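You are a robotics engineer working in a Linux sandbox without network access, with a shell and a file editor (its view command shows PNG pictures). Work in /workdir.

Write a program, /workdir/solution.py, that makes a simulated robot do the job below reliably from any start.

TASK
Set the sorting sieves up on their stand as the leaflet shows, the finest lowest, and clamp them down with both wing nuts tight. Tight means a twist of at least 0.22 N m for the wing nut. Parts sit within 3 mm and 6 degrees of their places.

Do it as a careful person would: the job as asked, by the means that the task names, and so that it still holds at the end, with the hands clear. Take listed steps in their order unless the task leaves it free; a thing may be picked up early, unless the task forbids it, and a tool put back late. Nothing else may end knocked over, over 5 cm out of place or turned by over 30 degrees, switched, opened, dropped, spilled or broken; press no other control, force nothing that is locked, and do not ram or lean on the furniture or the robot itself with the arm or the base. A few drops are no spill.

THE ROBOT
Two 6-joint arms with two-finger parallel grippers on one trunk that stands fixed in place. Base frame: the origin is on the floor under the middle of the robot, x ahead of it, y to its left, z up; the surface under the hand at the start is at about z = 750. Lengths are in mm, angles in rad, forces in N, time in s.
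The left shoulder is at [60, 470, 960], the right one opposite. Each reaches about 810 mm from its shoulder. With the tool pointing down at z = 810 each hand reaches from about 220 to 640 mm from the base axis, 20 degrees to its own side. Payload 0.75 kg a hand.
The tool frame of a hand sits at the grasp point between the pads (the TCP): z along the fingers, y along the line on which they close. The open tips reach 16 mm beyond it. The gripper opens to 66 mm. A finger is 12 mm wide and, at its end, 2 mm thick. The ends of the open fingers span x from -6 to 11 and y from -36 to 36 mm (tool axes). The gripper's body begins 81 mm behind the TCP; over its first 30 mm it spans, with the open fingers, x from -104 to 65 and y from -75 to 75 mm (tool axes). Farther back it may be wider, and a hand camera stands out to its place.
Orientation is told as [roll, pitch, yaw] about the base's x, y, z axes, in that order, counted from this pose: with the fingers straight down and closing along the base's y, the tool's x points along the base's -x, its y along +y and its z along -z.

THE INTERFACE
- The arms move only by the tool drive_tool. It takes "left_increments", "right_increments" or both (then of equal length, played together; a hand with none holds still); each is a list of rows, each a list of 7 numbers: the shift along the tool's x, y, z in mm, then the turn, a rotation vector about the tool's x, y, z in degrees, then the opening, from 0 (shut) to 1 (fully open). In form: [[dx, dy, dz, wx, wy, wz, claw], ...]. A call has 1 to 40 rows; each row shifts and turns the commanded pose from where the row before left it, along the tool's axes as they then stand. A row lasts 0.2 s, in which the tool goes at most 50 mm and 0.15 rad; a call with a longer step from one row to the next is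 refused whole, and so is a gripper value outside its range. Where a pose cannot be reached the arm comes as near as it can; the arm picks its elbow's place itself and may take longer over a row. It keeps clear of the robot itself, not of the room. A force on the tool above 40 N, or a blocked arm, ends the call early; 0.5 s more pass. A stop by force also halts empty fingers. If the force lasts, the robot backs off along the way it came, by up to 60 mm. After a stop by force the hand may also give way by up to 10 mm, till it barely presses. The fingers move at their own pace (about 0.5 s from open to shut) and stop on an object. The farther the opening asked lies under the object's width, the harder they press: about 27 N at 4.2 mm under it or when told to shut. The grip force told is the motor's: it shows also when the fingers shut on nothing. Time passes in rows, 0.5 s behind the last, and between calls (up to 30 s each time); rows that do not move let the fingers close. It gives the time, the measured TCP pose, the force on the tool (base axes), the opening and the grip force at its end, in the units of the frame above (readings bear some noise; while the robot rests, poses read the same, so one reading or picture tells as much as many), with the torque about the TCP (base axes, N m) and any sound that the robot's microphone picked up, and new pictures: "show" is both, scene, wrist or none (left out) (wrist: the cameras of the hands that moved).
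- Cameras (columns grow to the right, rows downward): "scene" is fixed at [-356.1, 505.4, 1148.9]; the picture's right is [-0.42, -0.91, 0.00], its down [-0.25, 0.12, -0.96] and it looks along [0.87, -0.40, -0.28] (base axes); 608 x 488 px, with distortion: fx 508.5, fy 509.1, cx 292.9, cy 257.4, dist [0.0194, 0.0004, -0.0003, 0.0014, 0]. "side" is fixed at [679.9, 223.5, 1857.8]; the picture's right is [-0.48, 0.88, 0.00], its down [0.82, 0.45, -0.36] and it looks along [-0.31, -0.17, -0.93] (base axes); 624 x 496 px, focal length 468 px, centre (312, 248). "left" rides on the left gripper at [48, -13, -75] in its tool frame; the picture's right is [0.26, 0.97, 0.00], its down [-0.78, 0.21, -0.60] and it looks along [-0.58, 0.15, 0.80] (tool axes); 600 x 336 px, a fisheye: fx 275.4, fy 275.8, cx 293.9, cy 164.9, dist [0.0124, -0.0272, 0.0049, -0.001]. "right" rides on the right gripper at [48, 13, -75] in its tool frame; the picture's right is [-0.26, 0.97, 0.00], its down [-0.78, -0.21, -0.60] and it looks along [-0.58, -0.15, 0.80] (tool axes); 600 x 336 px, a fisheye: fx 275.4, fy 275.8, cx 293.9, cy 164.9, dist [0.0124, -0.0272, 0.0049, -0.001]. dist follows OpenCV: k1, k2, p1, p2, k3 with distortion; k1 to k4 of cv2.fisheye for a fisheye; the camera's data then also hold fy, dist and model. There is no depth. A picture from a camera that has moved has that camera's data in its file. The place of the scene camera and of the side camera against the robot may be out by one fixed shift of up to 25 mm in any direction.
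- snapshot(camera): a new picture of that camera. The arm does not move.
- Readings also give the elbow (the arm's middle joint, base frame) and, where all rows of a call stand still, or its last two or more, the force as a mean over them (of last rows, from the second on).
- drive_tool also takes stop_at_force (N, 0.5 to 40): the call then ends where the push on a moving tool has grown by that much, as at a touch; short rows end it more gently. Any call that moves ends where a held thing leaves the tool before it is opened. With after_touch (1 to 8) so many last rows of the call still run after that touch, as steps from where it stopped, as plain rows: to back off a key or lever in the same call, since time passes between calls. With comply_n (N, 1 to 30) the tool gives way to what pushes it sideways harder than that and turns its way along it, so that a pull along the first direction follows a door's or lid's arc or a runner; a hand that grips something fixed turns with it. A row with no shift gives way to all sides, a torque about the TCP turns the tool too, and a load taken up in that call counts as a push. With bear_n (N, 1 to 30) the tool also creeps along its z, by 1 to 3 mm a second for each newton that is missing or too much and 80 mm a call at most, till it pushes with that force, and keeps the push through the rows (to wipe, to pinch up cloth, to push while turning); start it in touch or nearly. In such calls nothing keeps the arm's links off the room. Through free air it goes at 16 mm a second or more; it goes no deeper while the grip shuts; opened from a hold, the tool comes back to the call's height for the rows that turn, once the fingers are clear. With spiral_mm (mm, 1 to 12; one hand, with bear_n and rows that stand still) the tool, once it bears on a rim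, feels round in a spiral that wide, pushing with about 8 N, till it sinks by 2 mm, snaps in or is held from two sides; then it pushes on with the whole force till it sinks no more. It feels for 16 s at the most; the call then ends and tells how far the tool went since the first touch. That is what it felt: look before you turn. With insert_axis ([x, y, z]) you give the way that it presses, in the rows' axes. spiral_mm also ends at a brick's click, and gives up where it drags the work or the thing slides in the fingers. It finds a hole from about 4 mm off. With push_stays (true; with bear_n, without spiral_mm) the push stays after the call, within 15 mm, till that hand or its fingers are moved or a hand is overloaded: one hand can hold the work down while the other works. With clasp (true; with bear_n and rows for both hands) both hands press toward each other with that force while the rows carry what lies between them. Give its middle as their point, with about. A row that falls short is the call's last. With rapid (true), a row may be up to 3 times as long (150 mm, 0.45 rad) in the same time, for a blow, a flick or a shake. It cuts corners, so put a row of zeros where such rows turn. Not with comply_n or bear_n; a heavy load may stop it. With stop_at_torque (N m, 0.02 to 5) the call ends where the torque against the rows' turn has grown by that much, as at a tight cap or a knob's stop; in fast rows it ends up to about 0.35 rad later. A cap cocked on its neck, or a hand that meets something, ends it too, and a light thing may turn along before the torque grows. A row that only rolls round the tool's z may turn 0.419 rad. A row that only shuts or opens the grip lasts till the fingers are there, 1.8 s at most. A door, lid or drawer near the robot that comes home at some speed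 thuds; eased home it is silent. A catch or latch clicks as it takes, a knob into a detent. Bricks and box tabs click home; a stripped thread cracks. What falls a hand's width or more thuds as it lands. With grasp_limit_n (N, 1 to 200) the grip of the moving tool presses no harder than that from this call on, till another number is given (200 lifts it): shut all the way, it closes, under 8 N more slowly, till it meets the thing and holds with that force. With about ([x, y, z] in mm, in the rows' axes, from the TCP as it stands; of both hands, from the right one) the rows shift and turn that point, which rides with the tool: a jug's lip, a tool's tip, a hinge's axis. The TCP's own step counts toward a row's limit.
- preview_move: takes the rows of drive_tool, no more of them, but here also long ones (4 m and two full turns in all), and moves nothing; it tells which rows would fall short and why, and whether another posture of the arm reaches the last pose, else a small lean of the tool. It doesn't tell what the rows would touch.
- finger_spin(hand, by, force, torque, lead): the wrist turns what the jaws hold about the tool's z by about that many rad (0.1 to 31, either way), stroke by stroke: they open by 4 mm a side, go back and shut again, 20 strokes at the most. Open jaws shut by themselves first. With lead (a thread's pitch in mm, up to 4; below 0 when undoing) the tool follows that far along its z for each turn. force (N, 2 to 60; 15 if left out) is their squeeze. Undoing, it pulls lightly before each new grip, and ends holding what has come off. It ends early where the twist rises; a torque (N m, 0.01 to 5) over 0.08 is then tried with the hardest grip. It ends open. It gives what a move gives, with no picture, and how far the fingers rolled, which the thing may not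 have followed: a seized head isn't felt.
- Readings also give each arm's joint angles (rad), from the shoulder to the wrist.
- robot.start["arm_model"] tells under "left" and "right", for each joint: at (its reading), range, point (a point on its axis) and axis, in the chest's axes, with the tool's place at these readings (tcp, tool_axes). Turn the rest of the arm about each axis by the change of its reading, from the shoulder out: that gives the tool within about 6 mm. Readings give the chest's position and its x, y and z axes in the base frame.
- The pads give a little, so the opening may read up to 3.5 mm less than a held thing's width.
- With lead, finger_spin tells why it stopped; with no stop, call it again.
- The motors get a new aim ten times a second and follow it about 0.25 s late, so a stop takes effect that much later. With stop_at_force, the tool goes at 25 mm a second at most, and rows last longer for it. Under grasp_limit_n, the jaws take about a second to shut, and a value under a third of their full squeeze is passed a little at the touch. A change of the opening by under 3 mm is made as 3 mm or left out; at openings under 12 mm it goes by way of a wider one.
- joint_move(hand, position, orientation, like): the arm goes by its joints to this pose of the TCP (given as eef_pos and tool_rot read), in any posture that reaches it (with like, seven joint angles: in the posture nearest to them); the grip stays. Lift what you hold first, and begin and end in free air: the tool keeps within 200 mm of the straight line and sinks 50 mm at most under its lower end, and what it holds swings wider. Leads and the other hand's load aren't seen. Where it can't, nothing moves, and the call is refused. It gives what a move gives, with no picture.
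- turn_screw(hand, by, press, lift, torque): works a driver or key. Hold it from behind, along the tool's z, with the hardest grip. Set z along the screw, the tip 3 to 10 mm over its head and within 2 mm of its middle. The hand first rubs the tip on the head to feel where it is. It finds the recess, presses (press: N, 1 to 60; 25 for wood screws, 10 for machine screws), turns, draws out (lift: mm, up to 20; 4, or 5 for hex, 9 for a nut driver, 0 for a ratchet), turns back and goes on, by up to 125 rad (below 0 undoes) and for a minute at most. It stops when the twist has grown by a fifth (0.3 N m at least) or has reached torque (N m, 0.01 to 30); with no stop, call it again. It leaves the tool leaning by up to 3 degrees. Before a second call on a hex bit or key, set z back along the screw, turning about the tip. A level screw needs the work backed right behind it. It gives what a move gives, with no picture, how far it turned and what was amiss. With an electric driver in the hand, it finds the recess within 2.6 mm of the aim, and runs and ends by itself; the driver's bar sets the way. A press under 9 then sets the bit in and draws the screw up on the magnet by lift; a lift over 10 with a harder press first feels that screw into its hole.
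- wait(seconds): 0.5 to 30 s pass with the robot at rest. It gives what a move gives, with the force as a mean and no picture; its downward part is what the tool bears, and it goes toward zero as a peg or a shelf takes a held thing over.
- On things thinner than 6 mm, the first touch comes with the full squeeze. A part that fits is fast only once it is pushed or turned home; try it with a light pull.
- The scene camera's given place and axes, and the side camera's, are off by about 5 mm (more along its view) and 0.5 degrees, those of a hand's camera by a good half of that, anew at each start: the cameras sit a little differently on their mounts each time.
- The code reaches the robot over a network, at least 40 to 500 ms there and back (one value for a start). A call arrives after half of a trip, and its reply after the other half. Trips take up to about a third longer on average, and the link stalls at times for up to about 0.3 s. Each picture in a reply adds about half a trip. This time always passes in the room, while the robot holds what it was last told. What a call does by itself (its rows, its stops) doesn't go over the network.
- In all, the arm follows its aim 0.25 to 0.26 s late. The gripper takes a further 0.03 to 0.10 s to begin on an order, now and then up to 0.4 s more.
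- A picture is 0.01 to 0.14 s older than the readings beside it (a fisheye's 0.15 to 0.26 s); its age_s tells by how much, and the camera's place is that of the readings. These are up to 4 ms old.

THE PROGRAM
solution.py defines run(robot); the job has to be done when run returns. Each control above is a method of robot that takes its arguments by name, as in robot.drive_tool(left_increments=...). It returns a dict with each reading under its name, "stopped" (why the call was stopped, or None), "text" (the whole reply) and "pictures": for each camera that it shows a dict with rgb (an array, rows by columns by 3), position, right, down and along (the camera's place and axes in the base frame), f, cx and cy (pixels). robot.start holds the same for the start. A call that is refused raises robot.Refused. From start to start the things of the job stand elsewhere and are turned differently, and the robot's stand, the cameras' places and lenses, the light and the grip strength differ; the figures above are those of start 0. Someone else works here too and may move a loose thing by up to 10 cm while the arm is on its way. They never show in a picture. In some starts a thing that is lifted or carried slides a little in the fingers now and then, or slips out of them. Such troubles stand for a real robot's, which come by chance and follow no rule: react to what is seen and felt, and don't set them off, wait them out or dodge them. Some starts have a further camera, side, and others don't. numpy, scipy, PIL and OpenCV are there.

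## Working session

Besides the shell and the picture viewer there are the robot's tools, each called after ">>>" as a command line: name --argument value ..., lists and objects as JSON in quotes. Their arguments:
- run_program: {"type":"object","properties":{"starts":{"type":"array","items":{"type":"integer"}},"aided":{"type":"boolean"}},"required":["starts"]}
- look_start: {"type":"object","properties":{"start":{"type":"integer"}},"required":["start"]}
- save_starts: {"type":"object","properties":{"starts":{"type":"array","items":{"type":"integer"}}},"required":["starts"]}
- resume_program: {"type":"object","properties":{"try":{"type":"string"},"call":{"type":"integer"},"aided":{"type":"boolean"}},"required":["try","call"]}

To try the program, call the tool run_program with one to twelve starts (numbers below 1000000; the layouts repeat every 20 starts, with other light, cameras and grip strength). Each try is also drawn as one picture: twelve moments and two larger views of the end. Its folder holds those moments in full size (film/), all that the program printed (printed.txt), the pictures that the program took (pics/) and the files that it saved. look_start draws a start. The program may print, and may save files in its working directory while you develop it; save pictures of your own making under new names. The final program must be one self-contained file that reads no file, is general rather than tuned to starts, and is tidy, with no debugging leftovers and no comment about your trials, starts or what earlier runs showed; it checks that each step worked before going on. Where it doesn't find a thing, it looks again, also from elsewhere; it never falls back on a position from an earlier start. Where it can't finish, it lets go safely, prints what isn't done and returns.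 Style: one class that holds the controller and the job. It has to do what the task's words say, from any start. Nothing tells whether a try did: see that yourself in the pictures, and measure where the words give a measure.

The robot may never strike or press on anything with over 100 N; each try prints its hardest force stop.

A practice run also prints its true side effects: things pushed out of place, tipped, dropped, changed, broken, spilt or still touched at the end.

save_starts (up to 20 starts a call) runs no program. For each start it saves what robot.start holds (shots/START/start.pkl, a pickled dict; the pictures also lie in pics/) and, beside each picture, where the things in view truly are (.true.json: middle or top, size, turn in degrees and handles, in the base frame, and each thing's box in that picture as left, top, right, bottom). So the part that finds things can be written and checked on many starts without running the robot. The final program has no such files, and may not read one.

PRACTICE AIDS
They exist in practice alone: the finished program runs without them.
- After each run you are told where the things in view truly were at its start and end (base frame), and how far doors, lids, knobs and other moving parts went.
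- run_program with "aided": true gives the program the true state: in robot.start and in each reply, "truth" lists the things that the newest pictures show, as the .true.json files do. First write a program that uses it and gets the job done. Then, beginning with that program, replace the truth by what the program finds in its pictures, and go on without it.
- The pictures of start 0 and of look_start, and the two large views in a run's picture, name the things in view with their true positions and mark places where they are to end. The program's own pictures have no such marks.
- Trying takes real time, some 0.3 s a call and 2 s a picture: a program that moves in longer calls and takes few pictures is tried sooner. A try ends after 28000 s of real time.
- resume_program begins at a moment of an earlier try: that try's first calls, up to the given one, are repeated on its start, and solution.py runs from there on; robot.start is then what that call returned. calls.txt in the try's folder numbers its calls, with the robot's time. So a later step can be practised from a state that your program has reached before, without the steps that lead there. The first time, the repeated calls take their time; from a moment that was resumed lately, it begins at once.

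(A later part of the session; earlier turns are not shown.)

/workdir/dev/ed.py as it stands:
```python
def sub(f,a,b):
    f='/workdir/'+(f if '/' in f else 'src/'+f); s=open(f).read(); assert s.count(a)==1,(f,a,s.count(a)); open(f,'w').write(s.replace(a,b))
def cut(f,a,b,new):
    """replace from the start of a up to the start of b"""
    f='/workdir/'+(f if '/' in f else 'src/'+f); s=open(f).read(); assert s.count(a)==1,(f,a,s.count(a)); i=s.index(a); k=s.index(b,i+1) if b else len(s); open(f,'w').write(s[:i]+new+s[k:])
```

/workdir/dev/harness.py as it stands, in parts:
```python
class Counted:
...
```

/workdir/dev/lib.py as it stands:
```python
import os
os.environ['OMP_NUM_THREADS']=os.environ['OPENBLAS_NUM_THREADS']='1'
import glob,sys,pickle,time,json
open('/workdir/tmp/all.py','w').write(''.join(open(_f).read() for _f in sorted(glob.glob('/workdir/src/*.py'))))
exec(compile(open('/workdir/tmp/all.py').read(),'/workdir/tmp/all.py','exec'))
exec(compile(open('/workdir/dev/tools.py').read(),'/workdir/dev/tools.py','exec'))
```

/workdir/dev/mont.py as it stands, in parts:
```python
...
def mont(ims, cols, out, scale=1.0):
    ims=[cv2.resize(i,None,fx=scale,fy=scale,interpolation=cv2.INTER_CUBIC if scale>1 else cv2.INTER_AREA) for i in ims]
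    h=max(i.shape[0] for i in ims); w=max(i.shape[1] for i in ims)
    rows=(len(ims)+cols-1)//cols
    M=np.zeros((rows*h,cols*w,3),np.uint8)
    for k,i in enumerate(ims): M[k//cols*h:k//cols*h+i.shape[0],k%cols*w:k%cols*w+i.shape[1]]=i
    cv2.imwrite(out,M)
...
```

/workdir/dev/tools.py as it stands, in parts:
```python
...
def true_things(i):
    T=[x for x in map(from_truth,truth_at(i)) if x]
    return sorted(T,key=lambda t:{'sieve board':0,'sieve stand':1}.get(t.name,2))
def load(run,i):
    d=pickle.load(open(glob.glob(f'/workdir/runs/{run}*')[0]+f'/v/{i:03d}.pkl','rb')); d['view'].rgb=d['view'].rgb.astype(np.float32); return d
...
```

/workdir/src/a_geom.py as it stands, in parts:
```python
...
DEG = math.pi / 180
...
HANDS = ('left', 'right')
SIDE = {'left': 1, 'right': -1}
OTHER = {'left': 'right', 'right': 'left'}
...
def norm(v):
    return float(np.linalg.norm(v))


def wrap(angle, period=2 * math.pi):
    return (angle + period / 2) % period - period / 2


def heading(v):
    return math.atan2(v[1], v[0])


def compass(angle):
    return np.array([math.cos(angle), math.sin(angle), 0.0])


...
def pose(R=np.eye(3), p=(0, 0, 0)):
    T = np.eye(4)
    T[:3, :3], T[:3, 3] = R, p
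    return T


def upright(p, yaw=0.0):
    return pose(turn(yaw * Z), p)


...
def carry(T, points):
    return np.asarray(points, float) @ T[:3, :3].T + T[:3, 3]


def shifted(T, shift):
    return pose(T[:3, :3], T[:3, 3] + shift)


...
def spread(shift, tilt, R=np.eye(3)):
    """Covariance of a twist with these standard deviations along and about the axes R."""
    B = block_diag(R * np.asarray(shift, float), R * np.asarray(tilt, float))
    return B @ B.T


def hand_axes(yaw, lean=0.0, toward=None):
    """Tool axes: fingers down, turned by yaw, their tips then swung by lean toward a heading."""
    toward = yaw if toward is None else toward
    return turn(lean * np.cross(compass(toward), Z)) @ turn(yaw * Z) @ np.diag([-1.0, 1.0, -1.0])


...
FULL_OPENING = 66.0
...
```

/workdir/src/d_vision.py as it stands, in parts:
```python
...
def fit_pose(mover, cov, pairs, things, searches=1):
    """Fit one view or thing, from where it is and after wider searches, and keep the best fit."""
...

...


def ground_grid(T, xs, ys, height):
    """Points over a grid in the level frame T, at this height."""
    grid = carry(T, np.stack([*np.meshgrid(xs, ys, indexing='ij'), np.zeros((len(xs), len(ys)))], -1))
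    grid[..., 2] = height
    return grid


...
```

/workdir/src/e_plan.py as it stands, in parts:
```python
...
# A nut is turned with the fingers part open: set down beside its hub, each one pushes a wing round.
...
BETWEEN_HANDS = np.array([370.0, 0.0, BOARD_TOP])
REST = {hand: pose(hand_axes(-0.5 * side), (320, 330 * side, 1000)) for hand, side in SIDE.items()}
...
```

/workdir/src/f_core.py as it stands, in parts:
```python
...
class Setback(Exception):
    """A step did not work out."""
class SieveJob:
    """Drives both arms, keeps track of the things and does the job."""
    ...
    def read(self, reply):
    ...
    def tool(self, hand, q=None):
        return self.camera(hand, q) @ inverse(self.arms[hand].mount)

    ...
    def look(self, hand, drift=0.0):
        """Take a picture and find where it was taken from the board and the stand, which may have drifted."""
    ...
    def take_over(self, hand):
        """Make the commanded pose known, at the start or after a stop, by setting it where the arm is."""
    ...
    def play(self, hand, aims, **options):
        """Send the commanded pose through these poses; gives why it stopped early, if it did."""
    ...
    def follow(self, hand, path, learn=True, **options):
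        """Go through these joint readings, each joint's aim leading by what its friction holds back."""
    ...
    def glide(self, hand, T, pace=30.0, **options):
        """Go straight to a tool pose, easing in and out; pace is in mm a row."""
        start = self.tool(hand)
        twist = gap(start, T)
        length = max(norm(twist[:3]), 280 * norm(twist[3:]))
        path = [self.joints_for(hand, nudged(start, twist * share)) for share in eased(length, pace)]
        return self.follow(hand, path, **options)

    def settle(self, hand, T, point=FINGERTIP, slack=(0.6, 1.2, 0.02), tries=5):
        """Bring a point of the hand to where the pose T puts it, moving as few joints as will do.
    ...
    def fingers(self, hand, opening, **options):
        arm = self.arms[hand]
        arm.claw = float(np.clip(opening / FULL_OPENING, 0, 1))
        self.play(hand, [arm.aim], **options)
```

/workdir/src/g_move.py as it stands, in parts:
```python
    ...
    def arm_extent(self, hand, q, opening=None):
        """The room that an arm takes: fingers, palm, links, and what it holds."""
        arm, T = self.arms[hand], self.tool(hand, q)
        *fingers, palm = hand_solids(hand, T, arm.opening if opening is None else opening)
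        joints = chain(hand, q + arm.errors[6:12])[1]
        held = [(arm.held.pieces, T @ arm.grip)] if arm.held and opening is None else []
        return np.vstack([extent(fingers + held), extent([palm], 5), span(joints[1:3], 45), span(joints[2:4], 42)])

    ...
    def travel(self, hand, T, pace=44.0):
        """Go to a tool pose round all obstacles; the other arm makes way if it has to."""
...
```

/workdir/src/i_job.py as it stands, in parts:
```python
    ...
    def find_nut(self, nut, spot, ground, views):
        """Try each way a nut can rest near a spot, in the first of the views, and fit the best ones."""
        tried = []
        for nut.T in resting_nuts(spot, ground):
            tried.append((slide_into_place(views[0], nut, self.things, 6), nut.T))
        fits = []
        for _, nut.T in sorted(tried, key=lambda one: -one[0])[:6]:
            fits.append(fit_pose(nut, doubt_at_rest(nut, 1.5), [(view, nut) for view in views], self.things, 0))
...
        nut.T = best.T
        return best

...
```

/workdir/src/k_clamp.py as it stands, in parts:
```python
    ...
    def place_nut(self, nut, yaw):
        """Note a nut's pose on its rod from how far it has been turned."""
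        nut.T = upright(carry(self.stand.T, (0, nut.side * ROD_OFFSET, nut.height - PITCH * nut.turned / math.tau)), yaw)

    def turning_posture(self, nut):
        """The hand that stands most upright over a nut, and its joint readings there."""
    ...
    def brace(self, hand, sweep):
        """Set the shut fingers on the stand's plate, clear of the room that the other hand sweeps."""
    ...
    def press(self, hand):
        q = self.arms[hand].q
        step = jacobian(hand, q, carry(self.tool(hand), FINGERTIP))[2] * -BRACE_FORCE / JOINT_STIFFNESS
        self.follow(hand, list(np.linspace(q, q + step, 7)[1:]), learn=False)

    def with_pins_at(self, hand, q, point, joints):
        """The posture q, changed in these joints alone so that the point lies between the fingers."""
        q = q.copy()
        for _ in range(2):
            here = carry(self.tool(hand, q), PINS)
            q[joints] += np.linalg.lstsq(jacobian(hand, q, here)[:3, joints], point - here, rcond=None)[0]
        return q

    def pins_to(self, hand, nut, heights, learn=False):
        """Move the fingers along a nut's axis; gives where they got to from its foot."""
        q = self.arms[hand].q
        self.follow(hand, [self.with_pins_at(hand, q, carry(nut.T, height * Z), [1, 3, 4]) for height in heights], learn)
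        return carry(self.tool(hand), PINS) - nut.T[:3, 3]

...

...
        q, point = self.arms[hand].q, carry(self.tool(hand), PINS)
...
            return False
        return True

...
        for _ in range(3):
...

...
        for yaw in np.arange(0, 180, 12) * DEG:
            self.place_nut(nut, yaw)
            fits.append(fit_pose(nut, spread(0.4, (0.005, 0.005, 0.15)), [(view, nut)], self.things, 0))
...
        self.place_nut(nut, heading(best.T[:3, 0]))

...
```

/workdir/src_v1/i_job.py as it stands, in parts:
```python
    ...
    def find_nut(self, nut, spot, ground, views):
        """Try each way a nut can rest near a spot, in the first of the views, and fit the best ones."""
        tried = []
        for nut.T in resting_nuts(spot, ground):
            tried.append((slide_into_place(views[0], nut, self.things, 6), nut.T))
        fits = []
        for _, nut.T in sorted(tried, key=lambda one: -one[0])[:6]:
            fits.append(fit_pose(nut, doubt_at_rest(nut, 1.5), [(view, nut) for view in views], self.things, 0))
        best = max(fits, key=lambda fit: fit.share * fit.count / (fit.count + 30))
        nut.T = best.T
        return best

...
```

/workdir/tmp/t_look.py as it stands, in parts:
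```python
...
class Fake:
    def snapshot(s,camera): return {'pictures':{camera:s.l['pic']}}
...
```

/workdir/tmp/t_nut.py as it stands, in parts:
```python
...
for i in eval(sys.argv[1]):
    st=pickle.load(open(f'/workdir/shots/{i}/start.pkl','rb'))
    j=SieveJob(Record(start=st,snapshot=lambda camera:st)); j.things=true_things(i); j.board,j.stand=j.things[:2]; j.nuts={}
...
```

```bash
cd /workdir
python3 - <<'E'
exec(open('/workdir/dev/ed.py').read())
cut('e_plan.py',"PINS, PIN_OPENING","BETWEEN_HANDS",'''PINS, PINS_IN, PINS_OUT = np.array([3.3, 0.0, 11.0]), 14.0, 34.0
RUNNING_OPENING, TIGHTENING_OPENING = 22.5, 18.5
FREE_PLAY, LAST_ROLL = 51 * DEG, 2.8
LONGEST_STROKE = 150 * DEG  # under half a turn, so that the wings show how far the nut went
SNUG_TURNS = 5.85  # just short of the yoke, which one nut alone would only tip
TIGHT, BRACE_FORCE = 0.38, 18.0  # N m on top of a free nut's torque, and N
''')
cut('k_clamp.py',"    def roll(",None,'''    def torque(self, hand):
        return -self.arms[hand].moment @ self.tool(hand)[:3, 2]

    def roll(self, hand, to, limit):
        """Roll the hand about the line midway between its fingers; tells whether it got there."""
        q, point = self.arms[hand].q, carry(self.tool(hand), PINS)
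        path = [self.with_pins_at(hand, np.r_[q[:5], angle], point, [3, 4])
                for angle in np.linspace(q[5], to, 2 + int(abs(to - q[5]) / 0.14))[1:]]
        if self.follow(hand, path, learn=False, stop_at_torque=limit):
            self.press(OTHER[hand])
            return False
        return True

    def hover(self, hand, nut, ahead=0.0):
        """Hold the fingers over both sides of the wings, if those are that far ahead, with room to roll on."""
        arm, wings = self.arms[hand], compass(heading(nut.T[:3, 0]) - ahead)
        angle = min(np.arange(-2.7, 0.45, 0.03), key=lambda a: abs(self.tool(hand, np.r_[arm.q[:5], a])[:3, 1] @ wings))
        if abs(angle - arm.q[5]) > 0.2:
            self.play(hand, [arm.aim @ upright((0, 0, 0), (angle - arm.q[5]) * share) for share in (0.5, 1)])
        for _ in range(3):
            if norm((carry(self.tool(hand), PINS) - nut.T[:3, 3])[:2]) > 1.3:
                self.pins_to(hand, nut, [PINS_OUT - 3] * 2, learn=True)

    def see_wings(self, hand, nut, rolled=0.0):
        """Look how far the nut has followed the hand, which has rolled so far."""
        pushed = max(rolled - FREE_PLAY, 0)
        self.hover(hand, nut, pushed)
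        view, before, fits = self.look(hand, drift=1.5), heading(nut.T[:3, 0]), []
        for yaw in np.arange(0, 180, 12) * DEG:
            self.place_nut(nut, yaw)
            fits.append(fit_pose(nut, spread(0.4, (0.005, 0.005, 0.15)), [(view, nut)], self.things, 0))
        best = max(fits, key=belief)
        self.place_nut(nut, before)
        if belief(best) < 0.35:
            raise Setback('the wing nut is not to be seen on its rod')
        nut.turned += pushed - 70 * DEG + wrap(before - heading(best.T[:3, 0]) - pushed + 70 * DEG, math.pi)
        self.place_nut(nut, heading(best.T[:3, 0]))

    def enter(self, hand, nut):
        """Lower the fingers on both sides of the nut's hub; gives the hand's roll there."""
        for _ in range(6):
            self.hover(hand, nut)
            off = self.pins_to(hand, nut, PINS_IN + np.array([11, 6, 2.5, 0, 0]))
            if norm(off[:2]) < 2.3 and off[2] < PINS_IN + 3:
                return self.arms[hand].q[5]
            self.leave(hand, nut, 0.0)
        raise Setback('the fingers do not get down beside the wing nut')

    def leave(self, hand, nut, rolled):
        self.arms[hand].claw = RUNNING_OPENING / FULL_OPENING
        self.pins_to(hand, nut, np.linspace(PINS_IN + 4, PINS_OUT, 4))
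        self.see_wings(hand, nut, rolled)

    def attend_to(self, nut):
        """Bring one hand over a nut and hold the stand down with the other; gives the first."""
        self.clear_hands()
        self.place_nut(nut, heading(nut.T[:3, 0]))
        hand, q = self.turning_posture(nut)
        self.travel(hand, shifted(self.tool(hand, q), 6 * Z))
        self.fingers(hand, RUNNING_OPENING, grasp_limit_n=200)
        self.look(hand, drift=1.5)
        self.brace(OTHER[hand], np.vstack([self.arm_extent(hand, np.r_[q[:5], a]) for a in np.arange(-2.8, 2.9, 0.4)]))
        self.place_nut(nut, heading(nut.T[:3, 0]))
        T = self.tool(hand, q)
        self.settle(hand, shifted(T, carry(nut.T, PINS_OUT * Z) - carry(T, PINS)), slack=(1.5, 3, 0.02), tries=3)
        self.see_wings(hand, nut)
        return hand

    def run_down(self, hand, nut):
        """Turn a nut down its rod, stroke by stroke, till it is about to bear on the yoke."""
        for _ in range(45):
            left = SNUG_TURNS * math.tau - nut.turned
            if left < 0.2:
                return
            start = self.enter(hand, nut)
            free = self.roll(hand, min(start + FREE_PLAY + min(left, LONGEST_STROKE), LAST_ROLL), 0.25)
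            nut.drags.append(self.torque(hand))
            self.leave(hand, nut, self.arms[hand].q[5] - start)
            if not free and left < math.tau:
                return
        raise Setback('the wing nut does not run down its rod')

    def tighten(self, hand, nut):
        """Turn a nut on in small steps till the torque shows that it is tight."""
        arm, drag = self.arms[hand], np.median(nut.drags)
        for _ in range(10):
            start, torques = self.enter(hand, nut), [0.0]
            self.fingers(hand, TIGHTENING_OPENING)
            for angle in np.arange(start + FREE_PLAY - 0.1, min(start + FREE_PLAY + 2, LAST_ROLL), 0.1):
                free = self.roll(hand, angle, 1.0)
                torques.append(self.torque(hand) - drag)
                if min(torques[-2:]) > TIGHT or not free or norm((carry(self.tool(hand), PINS) - nut.T[:3, 3])[:2]) > 4.5:
                    break
            rolled = arm.q[5] - start
            self.roll(hand, arm.q[5] - 0.5, 1.0)
            self.leave(hand, nut, rolled + 0.1)
            if min(torques[-2:]) > TIGHT:
                return
        raise Setback('the wing nut does not come tight')

    def screw(self, nut, tight):
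        hand = self.attend_to(nut)
        self.run_down(hand, nut)
        if tight:
            self.tighten(hand, nut)
''')
sub('d_vision.py',"def ground_grid(",'''def belief(fit):
    """A fit's share of confirmed edges, counting for less where few were in sight."""
    return fit.share * fit.count / (fit.count + 30)


def ground_grid(''')
sub('i_job.py',"key=lambda fit: fit.share * fit.count / (fit.count + 30))","key=belief)")
import pickle,numpy as np
P=np.array([np.r_[(s:=pickle.load(open(f'/workdir/shots/{i}/start.pkl','rb')))['left_eef_pos'],s['right_eef_pos'],s['chest position'],s['chest axes'][0][1]*1e3] for i in range(20)]); print(P.min(0),P.max(0))
E
cat > dev/e19.py <<'E'
def run(robot):
  try:
    j=SieveJob(Counted(robot)); out=[]; import os
    b=true_things(int(os.getcwd().split('start')[-1]))[0].T[:3,3]
    for h in HANDS: j.take_over(h)
    for k in range(3):
        for h in HANDS:
            s=SIDE[h]; p,R=[((290,s*150,1050),hand_axes(s*15*DEG,-8*DEG,0)),((b[0]-100,s*180+b[1],965),hand_axes(-s*60*DEG,15*DEG,-s*45*DEG)),((b[0]-90,s*170+b[1],965),hand_axes(s*65*DEG,22*DEG,-s*60*DEG))][k]
            j.glide(h,pose(R,p))
        for h in HANDS:
            shot=robot.snapshot(camera=h); out.append((h,{k:v for k,v in j.reply.items() if k!='pictures'},shot['pictures'][h],shot.get('truth')))
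    pickle.dump(out,open('survey.pkl','wb'))
  except Exception: traceback.print_exc(file=sys.stdout)
  print(' '*3000)
E
dev/build.sh dev/e19.py
```

```text
[ 2.748e+02 -2.370e+01  9.702e+02  2.660e+02 -4.242e+02  9.729e+02
 -2.000e-01 -1.000e-01  9.598e+02 -2.000e-01] [ 3.5210e+02  1.8440e+02  1.0955e+03  4.3640e+02 -7.5700e+01  1.0951e+03
  2.0000e-01  1.0000e-01  9.6010e+02  0.0000e+00]
```

>>> run_program --starts '[21,22,24,27,30,32,33,34,35,36]' --aided true

```text
start 21: the program ran to its end; ended at 26 s after 14 calls; force stops 0; side effects: none; picture: runs/032_start21/film.png
truly, at the start (base frame, mm): catch pan middle [580.0, -175.0, 776.0], turned -90.0 degrees; fine sieve middle [450.0, 280.0, 776.0], turned -71.0 degrees; medium sieve middle [524.0, -58.0, 776.0], turned -3.0 degrees; coarse sieve middle [608.0, 324.0, 776.0], turned 85.0 degrees; sieve lid middle [458.0, 407.0, 773.0], turned -145.0 degrees; clamp yoke middle [464.0, 124.0, 764.0], turned -72.0 degrees; wing nut middle [454.0, -89.0, 766.0], turned 120.0 degrees; wing nut middle [422.0, -148.0, 766.0], turned -145.0 degrees; sieve board middle [525.0, 80.0, 754.0], turned -90.0 degrees; sieve stand middle [575.0, 80.0, 838.0], turned -90.0 degrees; cord lock barrel middle [695.0, 161.0, 758.0], turned 119.0 degrees; cord lock barrel middle [702.0, 187.0, 758.0], turned -33.0 degrees; cord lock barrel middle [706.0, 247.0, 758.0], turned 106.0 degrees; cord lock barrel middle [708.0, 145.0, 758.0], turned 121.0 degrees; cord lock barrel middle [715.0, 208.0, 758.0], turned 82.0 degrees; cord lock barrel middle [717.0, 228.0, 758.0], turned 81.0 degrees
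truly, at the end (base frame, mm): catch pan middle [580.0, -175.0, 776.0], turned -90.0 degrees; fine sieve middle [450.0, 280.0, 776.0], turned -71.0 degrees; medium sieve middle [524.0, -58.0, 776.0], turned -3.0 degrees; coarse sieve middle [608.0, 324.0, 776.0], turned 85.0 degrees; sieve lid middle [458.0, 407.0, 773.0], turned -145.0 degrees; clamp yoke middle [464.0, 124.0, 764.0], turned -72.0 degrees; wing nut middle [454.0, -89.0, 766.0], turned 120.0 degrees; wing nut middle [422.0, -148.0, 766.0], turned -145.0 degrees; sieve board middle [525.0, 80.0, 754.0], turned -90.0 degrees; sieve stand middle [575.0, 80.0, 838.0], turned -90.0 degrees; cord lock plunger middle [683.0, 220.0, 754.0], turned 10.0 degrees; cord lock plunger middle [684.0, 242.0, 754.0], turned -132.0 degrees; cord lock plunger middle [686.0, 196.0, 754.0], turned 163.0 degrees; cord lock plunger middle [678.0, 332.0, 754.0], turned 30.0 degrees; cord lock plunger middle [677.0, 162.0, 754.0], turned -98.0 degrees; cord lock plunger middle [694.0, 258.0, 754.0], turned 66.0 degrees

start 22: the program ran to its end; ended at 27 s after 14 calls; force stops 0; side effects: none; picture: runs/032_start22/film.png
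truly, at the start (base frame, mm): catch pan middle [480.0, -275.0, 776.0], turned -90.0 degrees; fine sieve middle [327.0, 209.0, 776.0], turned 41.0 degrees; medium sieve middle [303.0, -253.0, 775.0], turned 99.0 degrees; coarse sieve middle [488.0, 184.0, 776.0], turned -44.0 degrees; sieve lid middle [311.0, 321.0, 771.0], turned 7.0 degrees; clamp yoke middle [341.0, -19.0, 764.0], turned -132.0 degrees; wing nut middle [498.0, -176.0, 766.0], turned 37.0 degrees; wing nut middle [405.0, -264.0, 766.0], turned 65.0 degrees; sieve board middle [425.0, -20.0, 754.0], turned -90.0 degrees; sieve stand middle [475.0, -20.0, 838.0], turned -90.0 degrees; sieve leaflet middle [565.0, -490.0, 883.0], turned -165.0 degrees; cord lock barrel middle [595.0, 61.0, 758.0], turned 119.0 degrees; cord lock barrel middle [602.0, 87.0, 758.0], turned -33.0 degrees; cord lock barrel middle [608.0, 45.0, 758.0], turned 121.0 degrees; frosted stock box middle [716.0, -128.0, 820.0], turned -93.0 degrees; cord lock barrel middle [616.0, 69.0, 758.0], turned 16.0 degrees
truly, at the end (base frame, mm): catch pan middle [480.0, -275.0, 776.0], turned -90.0 degrees; fine sieve middle [327.0, 209.0, 776.0], turned 41.0 degrees; medium sieve middle [303.0, -253.0, 775.0], turned 99.0 degrees; coarse sieve middle [488.0, 184.0, 776.0], turned -44.0 degrees; sieve lid middle [311.0, 321.0, 771.0], turned 7.0 degrees; clamp yoke middle [341.0, -19.0, 764.0], turned -132.0 degrees; wing nut middle [498.0, -176.0, 766.0], turned 37.0 degrees; wing nut middle [405.0, -264.0, 766.0], turned 65.0 degrees; sieve board middle [425.0, -20.0, 754.0], turned -90.0 degrees; sieve stand middle [475.0, -20.0, 838.0], turned -90.0 degrees; cord lock plunger middle [583.0, 120.0, 754.0], turned 10.0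 degrees; cord lock plunger middle [584.0, 142.0, 754.0], turned -132.0 degrees; cord lock plunger middle [586.0, 96.0, 754.0], turned 163.0 degrees; cord lock plunger middle [577.0, 62.0, 754.0], turned -98.0 degrees; cord lock plunger middle [578.0, 232.0, 754.0], turned 30.0 degrees; cord lock plunger middle [594.0, 158.0, 754.0], turned 66.0 degrees

start 24: the program ran to its end; ended at 29 s after 14 calls; force stops 0; side effects: none; picture: runs/032_start24/film.png
truly, at the start (base frame, mm): catch pan middle [580.0, -225.0, 776.0], turned -90.0 degrees; fine sieve middle [447.0, 160.0, 776.0], turned -83.0 degrees; medium sieve middle [425.0, -114.0, 776.0], turned 18.0 degrees; coarse sieve middle [580.0, 285.0, 776.0], turned -15.0 degrees; sieve lid middle [469.0, 314.0, 774.0], turned 28.0 degrees; clamp yoke middle [460.0, 30.0, 764.0], turned -90.0 degrees; wing nut middle [639.0, 202.0, 766.0], turned 57.0 degrees; wing nut middle [498.0, -92.0, 766.0], turned -98.0 degrees; sieve board middle [525.0, 30.0, 754.0], turned -90.0 degrees; sieve stand middle [575.0, 30.0, 838.0], turned -90.0 degrees
truly, at the end (base frame, mm): catch pan middle [580.0, -225.0, 776.0], turned -90.0 degrees; fine sieve middle [447.0, 160.0, 776.0], turned -83.0 degrees; medium sieve middle [425.0, -114.0, 776.0], turned 18.0 degrees; coarse sieve middle [580.0, 285.0, 776.0], turned -15.0 degrees; sieve lid middle [469.0, 314.0, 774.0], turned 28.0 degrees; clamp yoke middle [460.0, 30.0, 764.0], turned -90.0 degrees; wing nut middle [639.0, 202.0, 766.0], turned 57.0 degrees; wing nut middle [498.0, -92.0, 766.0], turned -98.0 degrees; sieve board middle [525.0, 30.0, 754.0], turned -90.0 degrees; sieve stand middle [575.0, 30.0, 838.0], turned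 -90.0 degrees; cord lock plunger middle [683.0, 170.0, 754.0], turned 10.0 degrees; cord lock plunger middle [684.0, 192.0, 754.0], turned -132.0 degrees; cord lock plunger middle [678.0, 282.0, 754.0], turned 30.0 degrees; cord lock plunger middle [686.0, 146.0, 754.0], turned 163.0 degrees; cord lock plunger middle [677.0, 112.0, 754.0], turned -98.0 degrees; cord lock plunger middle [694.0, 208.0, 754.0], turned 66.0 degrees

start 27: the program ran to its end; ended at 27 s after 14 calls; force stops 0; side effects: none; picture: runs/032_start27/film.png
truly, at the start (base frame, mm): catch pan middle [530.0, -325.0, 776.0], turned -90.0 degrees; fine sieve middle [361.0, 103.0, 776.0], turned 23.0 degrees; medium sieve middle [403.0, -228.0, 776.0], turned 103.0 degrees; coarse sieve middle [545.0, 140.0, 776.0], turned -117.0 degrees; sieve lid middle [408.0, 254.0, 774.0], turned -60.0 degrees; clamp yoke middle [368.0, -37.0, 764.0], turned 95.0 degrees; wing nut middle [552.0, -234.0, 766.0], turned 87.0 degrees; wing nut middle [443.0, -80.0, 766.0], turned -30.0 degrees; sieve board middle [475.0, -70.0, 754.0], turned -90.0 degrees; sieve stand middle [525.0, -70.0, 838.0], turned -90.0 degrees; sieve leaflet middle [630.0, -539.0, 883.0], turned -165.0 degrees; cord lock barrel middle [645.0, 11.0, 758.0], turned 119.0 degrees; cord lock barrel middle [652.0, 37.0, 758.0], turned -33.0 degrees; cord lock barrel middle [656.0, 97.0, 758.0], turned 106.0 degrees; cord lock barrel middle [662.0, 125.0, 758.0], turned 134.0 degrees; cord lock barrel middle [665.0, 58.0, 758.0], turned 82.0 degrees
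truly, at the end (base frame, mm): catch pan middle [530.0, -325.0, 776.0], turned -90.0 degrees; fine sieve middle [361.0, 103.0, 776.0], turned 23.0 degrees; medium sieve middle [403.0, -228.0, 776.0], turned 103.0 degrees; coarse sieve middle [545.0, 140.0, 776.0], turned -117.0 degrees; sieve lid middle [408.0, 254.0, 774.0], turned -60.0 degrees; clamp yoke middle [368.0, -37.0, 764.0], turned 95.0 degrees; wing nut middle [552.0, -234.0, 766.0], turned 87.0 degrees; wing nut middle [443.0, -80.0, 766.0], turned -30.0 degrees; sieve board middle [475.0, -70.0, 754.0], turned -90.0 degrees; sieve stand middle [525.0, -70.0, 838.0], turned -90.0 degrees; cord lock plunger middle [633.0, 71.0, 754.0], turned 10.0 degrees; cord lock plunger middle [634.0, 92.0, 754.0], turned -132.0 degrees; cord lock plunger middle [636.0, 46.0, 754.0], turned 163.0 degrees; cord lock plunger middle [627.0, 12.0, 754.0], turned -98.0 degrees; cord lock plunger middle [628.0, 183.0, 754.0], turned 30.0 degrees; cord lock plunger middle [644.0, 109.0, 754.0], turned 66.0 degrees

start 30: the program ran to its end; ended at 26 s after 14 calls; force stops 0; side effects: none; picture: runs/032_start30/film.png
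truly, at the start (base frame, mm): catch pan middle [530.0, -225.0, 776.0], turned -90.0 degrees; fine sieve middle [352.0, 247.0, 775.0], turned 62.0 degrees; medium sieve middle [395.0, -135.0, 776.0], turned -109.0 degrees; coarse sieve middle [467.0, 284.0, 776.0], turned 7.0 degrees; sieve lid middle [353.0, 361.0, 772.0], turned -107.0 degrees; clamp yoke middle [410.0, 30.0, 764.0], turned -90.0 degrees; wing nut middle [518.0, 194.0, 766.0], turned -25.0 degrees; wing nut middle [386.0, -216.0, 766.0], turned 61.0 degrees; sieve board middle [475.0, 30.0, 754.0], turned -90.0 degrees; sieve stand middle [525.0, 30.0, 838.0], turned -90.0 degrees; cord lock barrel middle [645.0, 111.0, 758.0], turned 119.0 degrees; cord lock barrel middle [652.0, 137.0, 758.0], turned -33.0 degrees
truly, at the end (base frame, mm): catch pan middle [530.0, -225.0, 776.0], turned -90.0 degrees; fine sieve middle [352.0, 247.0, 775.0], turned 62.0 degrees; medium sieve middle [395.0, -135.0, 776.0], turned -109.0 degrees; coarse sieve middle [467.0, 284.0, 776.0], turned 7.0 degrees; sieve lid middle [353.0, 361.0, 772.0], turned -107.0 degrees; clamp yoke middle [410.0, 30.0, 764.0], turned -90.0 degrees; wing nut middle [518.0, 194.0, 766.0], turned -25.0 degrees; wing nut middle [386.0, -216.0, 766.0], turned 61.0 degrees; sieve board middle [475.0, 30.0, 754.0], turned -90.0 degrees; sieve stand middle [525.0, 30.0, 838.0], turned -90.0 degrees; cord lock plunger middle [633.0, 171.0, 754.0], turned 10.0 degrees; cord lock plunger middle [634.0, 192.0, 754.0], turned -132.0 degrees; cord lock plunger middle [628.0, 283.0, 754.0], turned 30.0 degrees; cord lock plunger middle [636.0, 146.0, 754.0], turned 163.0 degrees; cord lock plunger middle [635.0, 264.0, 754.0], turned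 94.0 degrees; cord lock plunger middle [644.0, 209.0, 754.0], turned 66.0 degrees

start 32: the program ran to its end; ended at 29 s after 14 calls; force stops 0; side effects: none; picture: runs/032_start32/film.png
truly, at the start (base frame, mm): catch pan middle [480.0, -275.0, 776.0], turned -90.0 degrees; fine sieve middle [321.0, 144.0, 776.0], turned -63.0 degrees; medium sieve middle [463.0, -169.0, 776.0], turned -137.0 degrees; coarse sieve middle [508.0, 152.0, 776.0], turned -154.0 degrees; sieve lid middle [319.0, 309.0, 773.0], turned 169.0 degrees; clamp yoke middle [360.0, -20.0, 764.0], turned -90.0 degrees; wing nut middle [295.0, -286.0, 757.0], turned 11.0 degrees; wing nut middle [371.0, -205.0, 766.0], turned 119.0 degrees; sieve board middle [425.0, -20.0, 754.0], turned -90.0 degrees; sieve stand middle [475.0, -20.0, 838.0], turned -90.0 degrees; cord lock plunger middle [577.0, 62.0, 754.0], turned -98.0 degrees; cord lock barrel middle [595.0, 61.0, 758.0], turned 119.0 degrees; cord lock barrel middle [602.0, 87.0, 758.0], turned -33.0 degrees; cord lock barrel middle [608.0, 45.0, 758.0], turned 121.0 degrees; cord lock barrel middle [616.0, 69.0, 758.0], turned 16.0 degrees; cord lock barrel middle [615.0, 108.0, 758.0], turned 82.0 degrees
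truly, at the end (base frame, mm): catch pan middle [480.0, -275.0, 776.0], turned -90.0 degrees; fine sieve middle [321.0, 144.0, 776.0], turned -63.0 degrees; medium sieve middle [463.0, -169.0, 776.0], turned -137.0 degrees; coarse sieve middle [508.0, 152.0, 776.0], turned -154.0 degrees; sieve lid middle [319.0, 309.0, 773.0], turned 169.0 degrees; clamp yoke middle [360.0, -20.0, 764.0], turned -90.0 degrees; wing nut middle [295.0, -286.0, 757.0], turned 11.0 degrees; wing nut middle [371.0, -205.0, 766.0], turned 119.0 degrees; sieve board middle [425.0, -20.0, 754.0], turned -90.0 degrees; sieve stand middle [475.0, -20.0, 838.0], turned -90.0 degrees; cord lock plunger middle [583.0, 120.0, 754.0], turned 10.0 degrees; cord lock plunger middle [584.0, 142.0, 754.0], turned -132.0 degrees; cord lock plunger middle [586.0, 96.0, 754.0], turned 163.0 degrees; cord lock plunger middle [578.0, 232.0, 754.0], turned 30.0 degrees; cord lock plunger middle [577.0, 62.0, 754.0], turned -98.0 degrees; cord lock plunger middle [594.0, 158.0, 754.0], turned 66.0 degrees

start 33: the program ran to its end; ended at 29 s after 14 calls; force stops 0; side effects: none; picture: runs/032_start33/film.png
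truly, at the start (base frame, mm): catch pan middle [430.0, -375.0, 776.0], turned -90.0 degrees; fine sieve middle [300.0, 34.0, 776.0], turned 176.0 degrees; medium sieve middle [325.0, -270.0, 776.0], turned -40.0 degrees; coarse sieve middle [430.0, 135.0, 776.0], turned -15.0 degrees; sieve lid middle [315.0, 205.0, 773.0], turned -175.0 degrees; clamp yoke middle [310.0, -120.0, 764.0], turned -90.0 degrees; wing nut middle [435.0, -260.0, 768.0], turned -90.0 degrees; wing nut middle [280.0, -399.0, 766.0], turned 74.0 degrees; sieve board middle [375.0, -120.0, 754.0], turned -90.0 degrees; sieve stand middle [425.0, -120.0, 838.0], turned -90.0 degrees; sieve leaflet middle [514.0, -590.0, 883.0], turned -165.0 degrees; cord lock plunger middle [527.0, -38.0, 754.0], turned -98.0 degrees; cord lock plunger middle [535.0, -25.0, 754.0], turned -100.0 degrees; cord lock plunger middle [533.0, 21.0, 754.0], turned 10.0 degrees; cord lock plunger middle [536.0, -4.0, 754.0], turned 163.0 degrees; cord lock plunger middle [535.0, -54.0, 754.0], turned -74.0 degrees
truly, at the end (base frame, mm): catch pan middle [430.0, -375.0, 776.0], turned -90.0 degrees; fine sieve middle [300.0, 34.0, 776.0], turned 176.0 degrees; medium sieve middle [325.0, -270.0, 776.0], turned -40.0 degrees; coarse sieve middle [430.0, 135.0, 776.0], turned -15.0 degrees; sieve lid middle [315.0, 205.0, 773.0], turned -175.0 degrees; clamp yoke middle [310.0, -120.0, 764.0], turned -90.0 degrees; wing nut middle [435.0, -260.0, 768.0], turned -90.0 degrees; wing nut middle [280.0, -399.0, 766.0], turned 74.0 degrees; sieve board middle [375.0, -120.0, 754.0], turned -90.0 degrees; sieve stand middle [425.0, -120.0, 838.0], turned -90.0 degrees; cord lock plunger middle [533.0, 21.0, 754.0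], turned 10.0 degrees; cord lock plunger middle [534.0, 42.0, 754.0], turned -132.0 degrees; cord lock plunger middle [528.0, 132.0, 754.0], turned 30.0 degrees; cord lock plunger middle [536.0, -4.0, 754.0], turned 163.0 degrees; cord lock plunger middle [544.0, 58.0, 754.0], turned 66.0 degrees; cord lock plunger middle [535.0, 114.0, 754.0], turned 94.0 degrees

start 34: the program ran to its end; ended at 27 s after 14 calls; force stops 0; side effects: none; picture: runs/032_start34/film.png
truly, at the start (base frame, mm): catch pan middle [553.0, -173.0, 776.0], turned -95.0 degrees; fine sieve middle [440.0, 160.0, 776.0], turned -90.0 degrees; medium sieve middle [442.0, -144.0, 776.0], turned 176.0 degrees; coarse sieve middle [602.0, 283.0, 776.0], turned 20.0 degrees; sieve lid middle [457.0, 383.0, 770.0], turned -55.0 degrees; clamp yoke middle [442.0, 35.0, 764.0], turned -123.0 degrees; wing nut middle [586.0, 156.0, 766.0], turned 96.0 degrees; wing nut middle [400.0, -224.0, 758.0], turned -60.0 degrees; sieve board middle [525.0, 30.0, 754.0], turned -90.0 degrees; sieve stand middle [575.0, 30.0, 838.0], turned -90.0 degrees
truly, at the end (base frame, mm): catch pan middle [553.0, -173.0, 776.0], turned -95.0 degrees; fine sieve middle [440.0, 160.0, 776.0], turned -90.0 degrees; medium sieve middle [442.0, -144.0, 776.0], turned 176.0 degrees; coarse sieve middle [602.0, 283.0, 776.0], turned 20.0 degrees; sieve lid middle [457.0, 383.0, 770.0], turned -55.0 degrees; clamp yoke middle [442.0, 35.0, 764.0], turned -123.0 degrees; wing nut middle [586.0, 156.0, 766.0], turned 96.0 degrees; wing nut middle [400.0, -224.0, 758.0], turned -60.0 degrees; sieve board middle [525.0, 30.0, 754.0], turned -90.0 degrees; sieve stand middle [575.0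, 30.0, 838.0], turned -90.0 degrees; cord lock plunger middle [683.0, 170.0, 754.0], turned 10.0 degrees; cord lock plunger middle [684.0, 192.0, 754.0], turned -132.0 degrees; cord lock plunger middle [686.0, 146.0, 754.0], turned 163.0 degrees; cord lock plunger middle [678.0, 282.0, 754.0], turned 30.0 degrees; cord lock plunger middle [677.0, 112.0, 754.0], turned -98.0 degrees; cord lock plunger middle [694.0, 208.0, 754.0], turned 66.0 degrees

start 35: the program ran to its end; ended at 27 s after 14 calls; force stops 0; side effects: none; picture: runs/032_start35/film.png
truly, at the start (base frame, mm): catch pan middle [480.0, -275.0, 776.0], turned -90.0 degrees; fine sieve middle [366.0, 136.0, 776.0], turned 113.0 degrees; medium sieve middle [303.0, -260.0, 775.0], turned -62.0 degrees; coarse sieve middle [520.0, 179.0, 776.0], turned -145.0 degrees; sieve lid middle [318.0, 326.0, 770.0], turned -78.0 degrees; clamp yoke middle [338.0, -67.0, 764.0], turned -92.0 degrees; wing nut middle [452.0, -138.0, 766.0], turned -10.0 degrees; wing nut middle [389.0, -269.0, 766.0], turned -7.0 degrees; sieve board middle [425.0, -20.0, 754.0], turned -90.0 degrees; sieve stand middle [475.0, -20.0, 838.0], turned -90.0 degrees; cord lock plunger middle [577.0, 62.0, 754.0], turned -98.0 degrees; cord lock plunger middle [583.0, 121.0, 754.0], turned 10.0 degrees; cord lock plunger middle [585.0, 75.0, 754.0], turned -100.0 degrees; cord lock plunger middle [586.0, 96.0, 754.0], turned 163.0 degrees; cord lock plunger middle [584.0, 142.0, 754.0], turned -132.0 degrees; cord lock barrel middle [595.0, 61.0, 758.0], turned 119.0 degrees
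truly, at the end (base frame, mm): catch pan middle [480.0, -275.0, 776.0], turned -90.0 degrees; fine sieve middle [366.0, 136.0, 776.0], turned 113.0 degrees; medium sieve middle [303.0, -260.0, 775.0], turned -62.0 degrees; coarse sieve middle [520.0, 179.0, 776.0], turned -145.0 degrees; sieve lid middle [318.0, 326.0, 770.0], turned -78.0 degrees; clamp yoke middle [338.0, -67.0, 764.0], turned -92.0 degrees; wing nut middle [452.0, -138.0, 766.0], turned -10.0 degrees; wing nut middle [389.0, -269.0, 766.0], turned -7.0 degrees; sieve board middle [425.0, -20.0, 754.0], turned -90.0 degrees; sieve stand middle [475.0, -20.0, 838.0], turned -90.0 degrees; cord lock plunger middle [583.0, 121.0, 754.0], turned 10.0 degrees; cord lock plunger middle [584.0, 142.0, 754.0], turned -132.0 degrees; cord lock plunger middle [586.0, 96.0, 754.0], turned 163.0 degrees; cord lock plunger middle [577.0, 62.0, 754.0], turned -98.0 degrees; cord lock plunger middle [594.0, 159.0, 754.0], turned 66.0 degrees; cord lock plunger middle [585.0, 75.0, 754.0], turned -100.0 degrees

start 36: the program ran to its end; ended at 27 s after 14 calls; force stops 0; side effects: none; picture: runs/032_start36/film.png
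truly, at the start (base frame, mm): catch pan middle [580.0, -375.0, 776.0], turned -90.0 degrees; fine sieve middle [532.0, 32.0, 776.0], turned 4.0 degrees; medium sieve middle [536.0, -274.0, 776.0], turned 71.0 degrees; coarse sieve middle [434.0, 8.0, 776.0], turned 8.0 degrees; sieve lid middle [414.0, 179.0, 774.0], turned -23.0 degrees; clamp yoke middle [428.0, -144.0, 764.0], turned -88.0 degrees; wing nut middle [390.0, -423.0, 759.0], turned 106.0 degrees; wing nut middle [425.0, -300.0, 766.0], turned -129.0 degrees; sieve board middle [525.0, -120.0, 754.0], turned -90.0 degrees; sieve stand middle [575.0, -120.0, 838.0], turned -90.0 degrees; sieve leaflet middle [669.0, -594.0, 883.0], turned -166.0 degrees; cord lock barrel middle [695.0, -39.0, 758.0], turned 119.0 degrees; cord lock barrel middle [702.0, -13.0, 758.0], turned -33.0 degrees; cord lock barrel middle [706.0, 47.0, 758.0], turned 106.0 degrees; cord lock barrel middle [708.0, -55.0, 758.0], turned 121.0 degrees; cord lock barrel middle [715.0, 8.0, 758.0], turned 82.0 degrees
truly, at the end (base frame, mm): catch pan middle [580.0, -375.0, 776.0], turned -90.0 degrees; fine sieve middle [532.0, 32.0, 776.0], turned 4.0 degrees; medium sieve middle [536.0, -274.0, 776.0], turned 71.0 degrees; coarse sieve middle [434.0, 8.0, 776.0], turned 8.0 degrees; sieve lid middle [414.0, 179.0, 774.0], turned -23.0 degrees; clamp yoke middle [428.0, -144.0, 764.0], turned -88.0 degrees; wing nut middle [390.0, -423.0, 759.0], turned 106.0 degrees; wing nut middle [425.0, -300.0, 766.0], turned -129.0 degrees; sieve board middle [525.0, -120.0, 754.0], turned -90.0 degrees; sieve stand middle [575.0, -120.0, 838.0], turned -90.0 degrees; cord lock plunger middle [683.0, 20.0, 754.0], turned 10.0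 degrees; cord lock plunger middle [684.0, 42.0, 754.0], turned -132.0 degrees; cord lock plunger middle [678.0, 132.0, 754.0], turned 30.0 degrees; cord lock plunger middle [686.0, -4.0, 754.0], turned 163.0 degrees; cord lock plunger middle [694.0, 58.0, 754.0], turned 66.0 degrees; cord lock plunger middle [677.0, -38.0, 754.0], turned -98.0 degrees
```

```bash
cd /workdir; python3 - <<'E'
exec(open('/workdir/dev/lib.py').read())
ims=[]
for s in (22,33,34):
    d=pickle.load(open(f'/workdir/runs/032_start{s}/survey.pkl','rb'))
    ims+=[cv2.resize(np.ascontiguousarray(np.asarray(d[k][2]['rgb'],np.uint8)[:,:,::-1]),None,fx=.75,fy=.75,interpolation=cv2.INTER_AREA) for k in (0,2,4,1,3,5)]
mont(ims,3,'/workdir/tmp/m.png')
E
```

```text
(no output)
```

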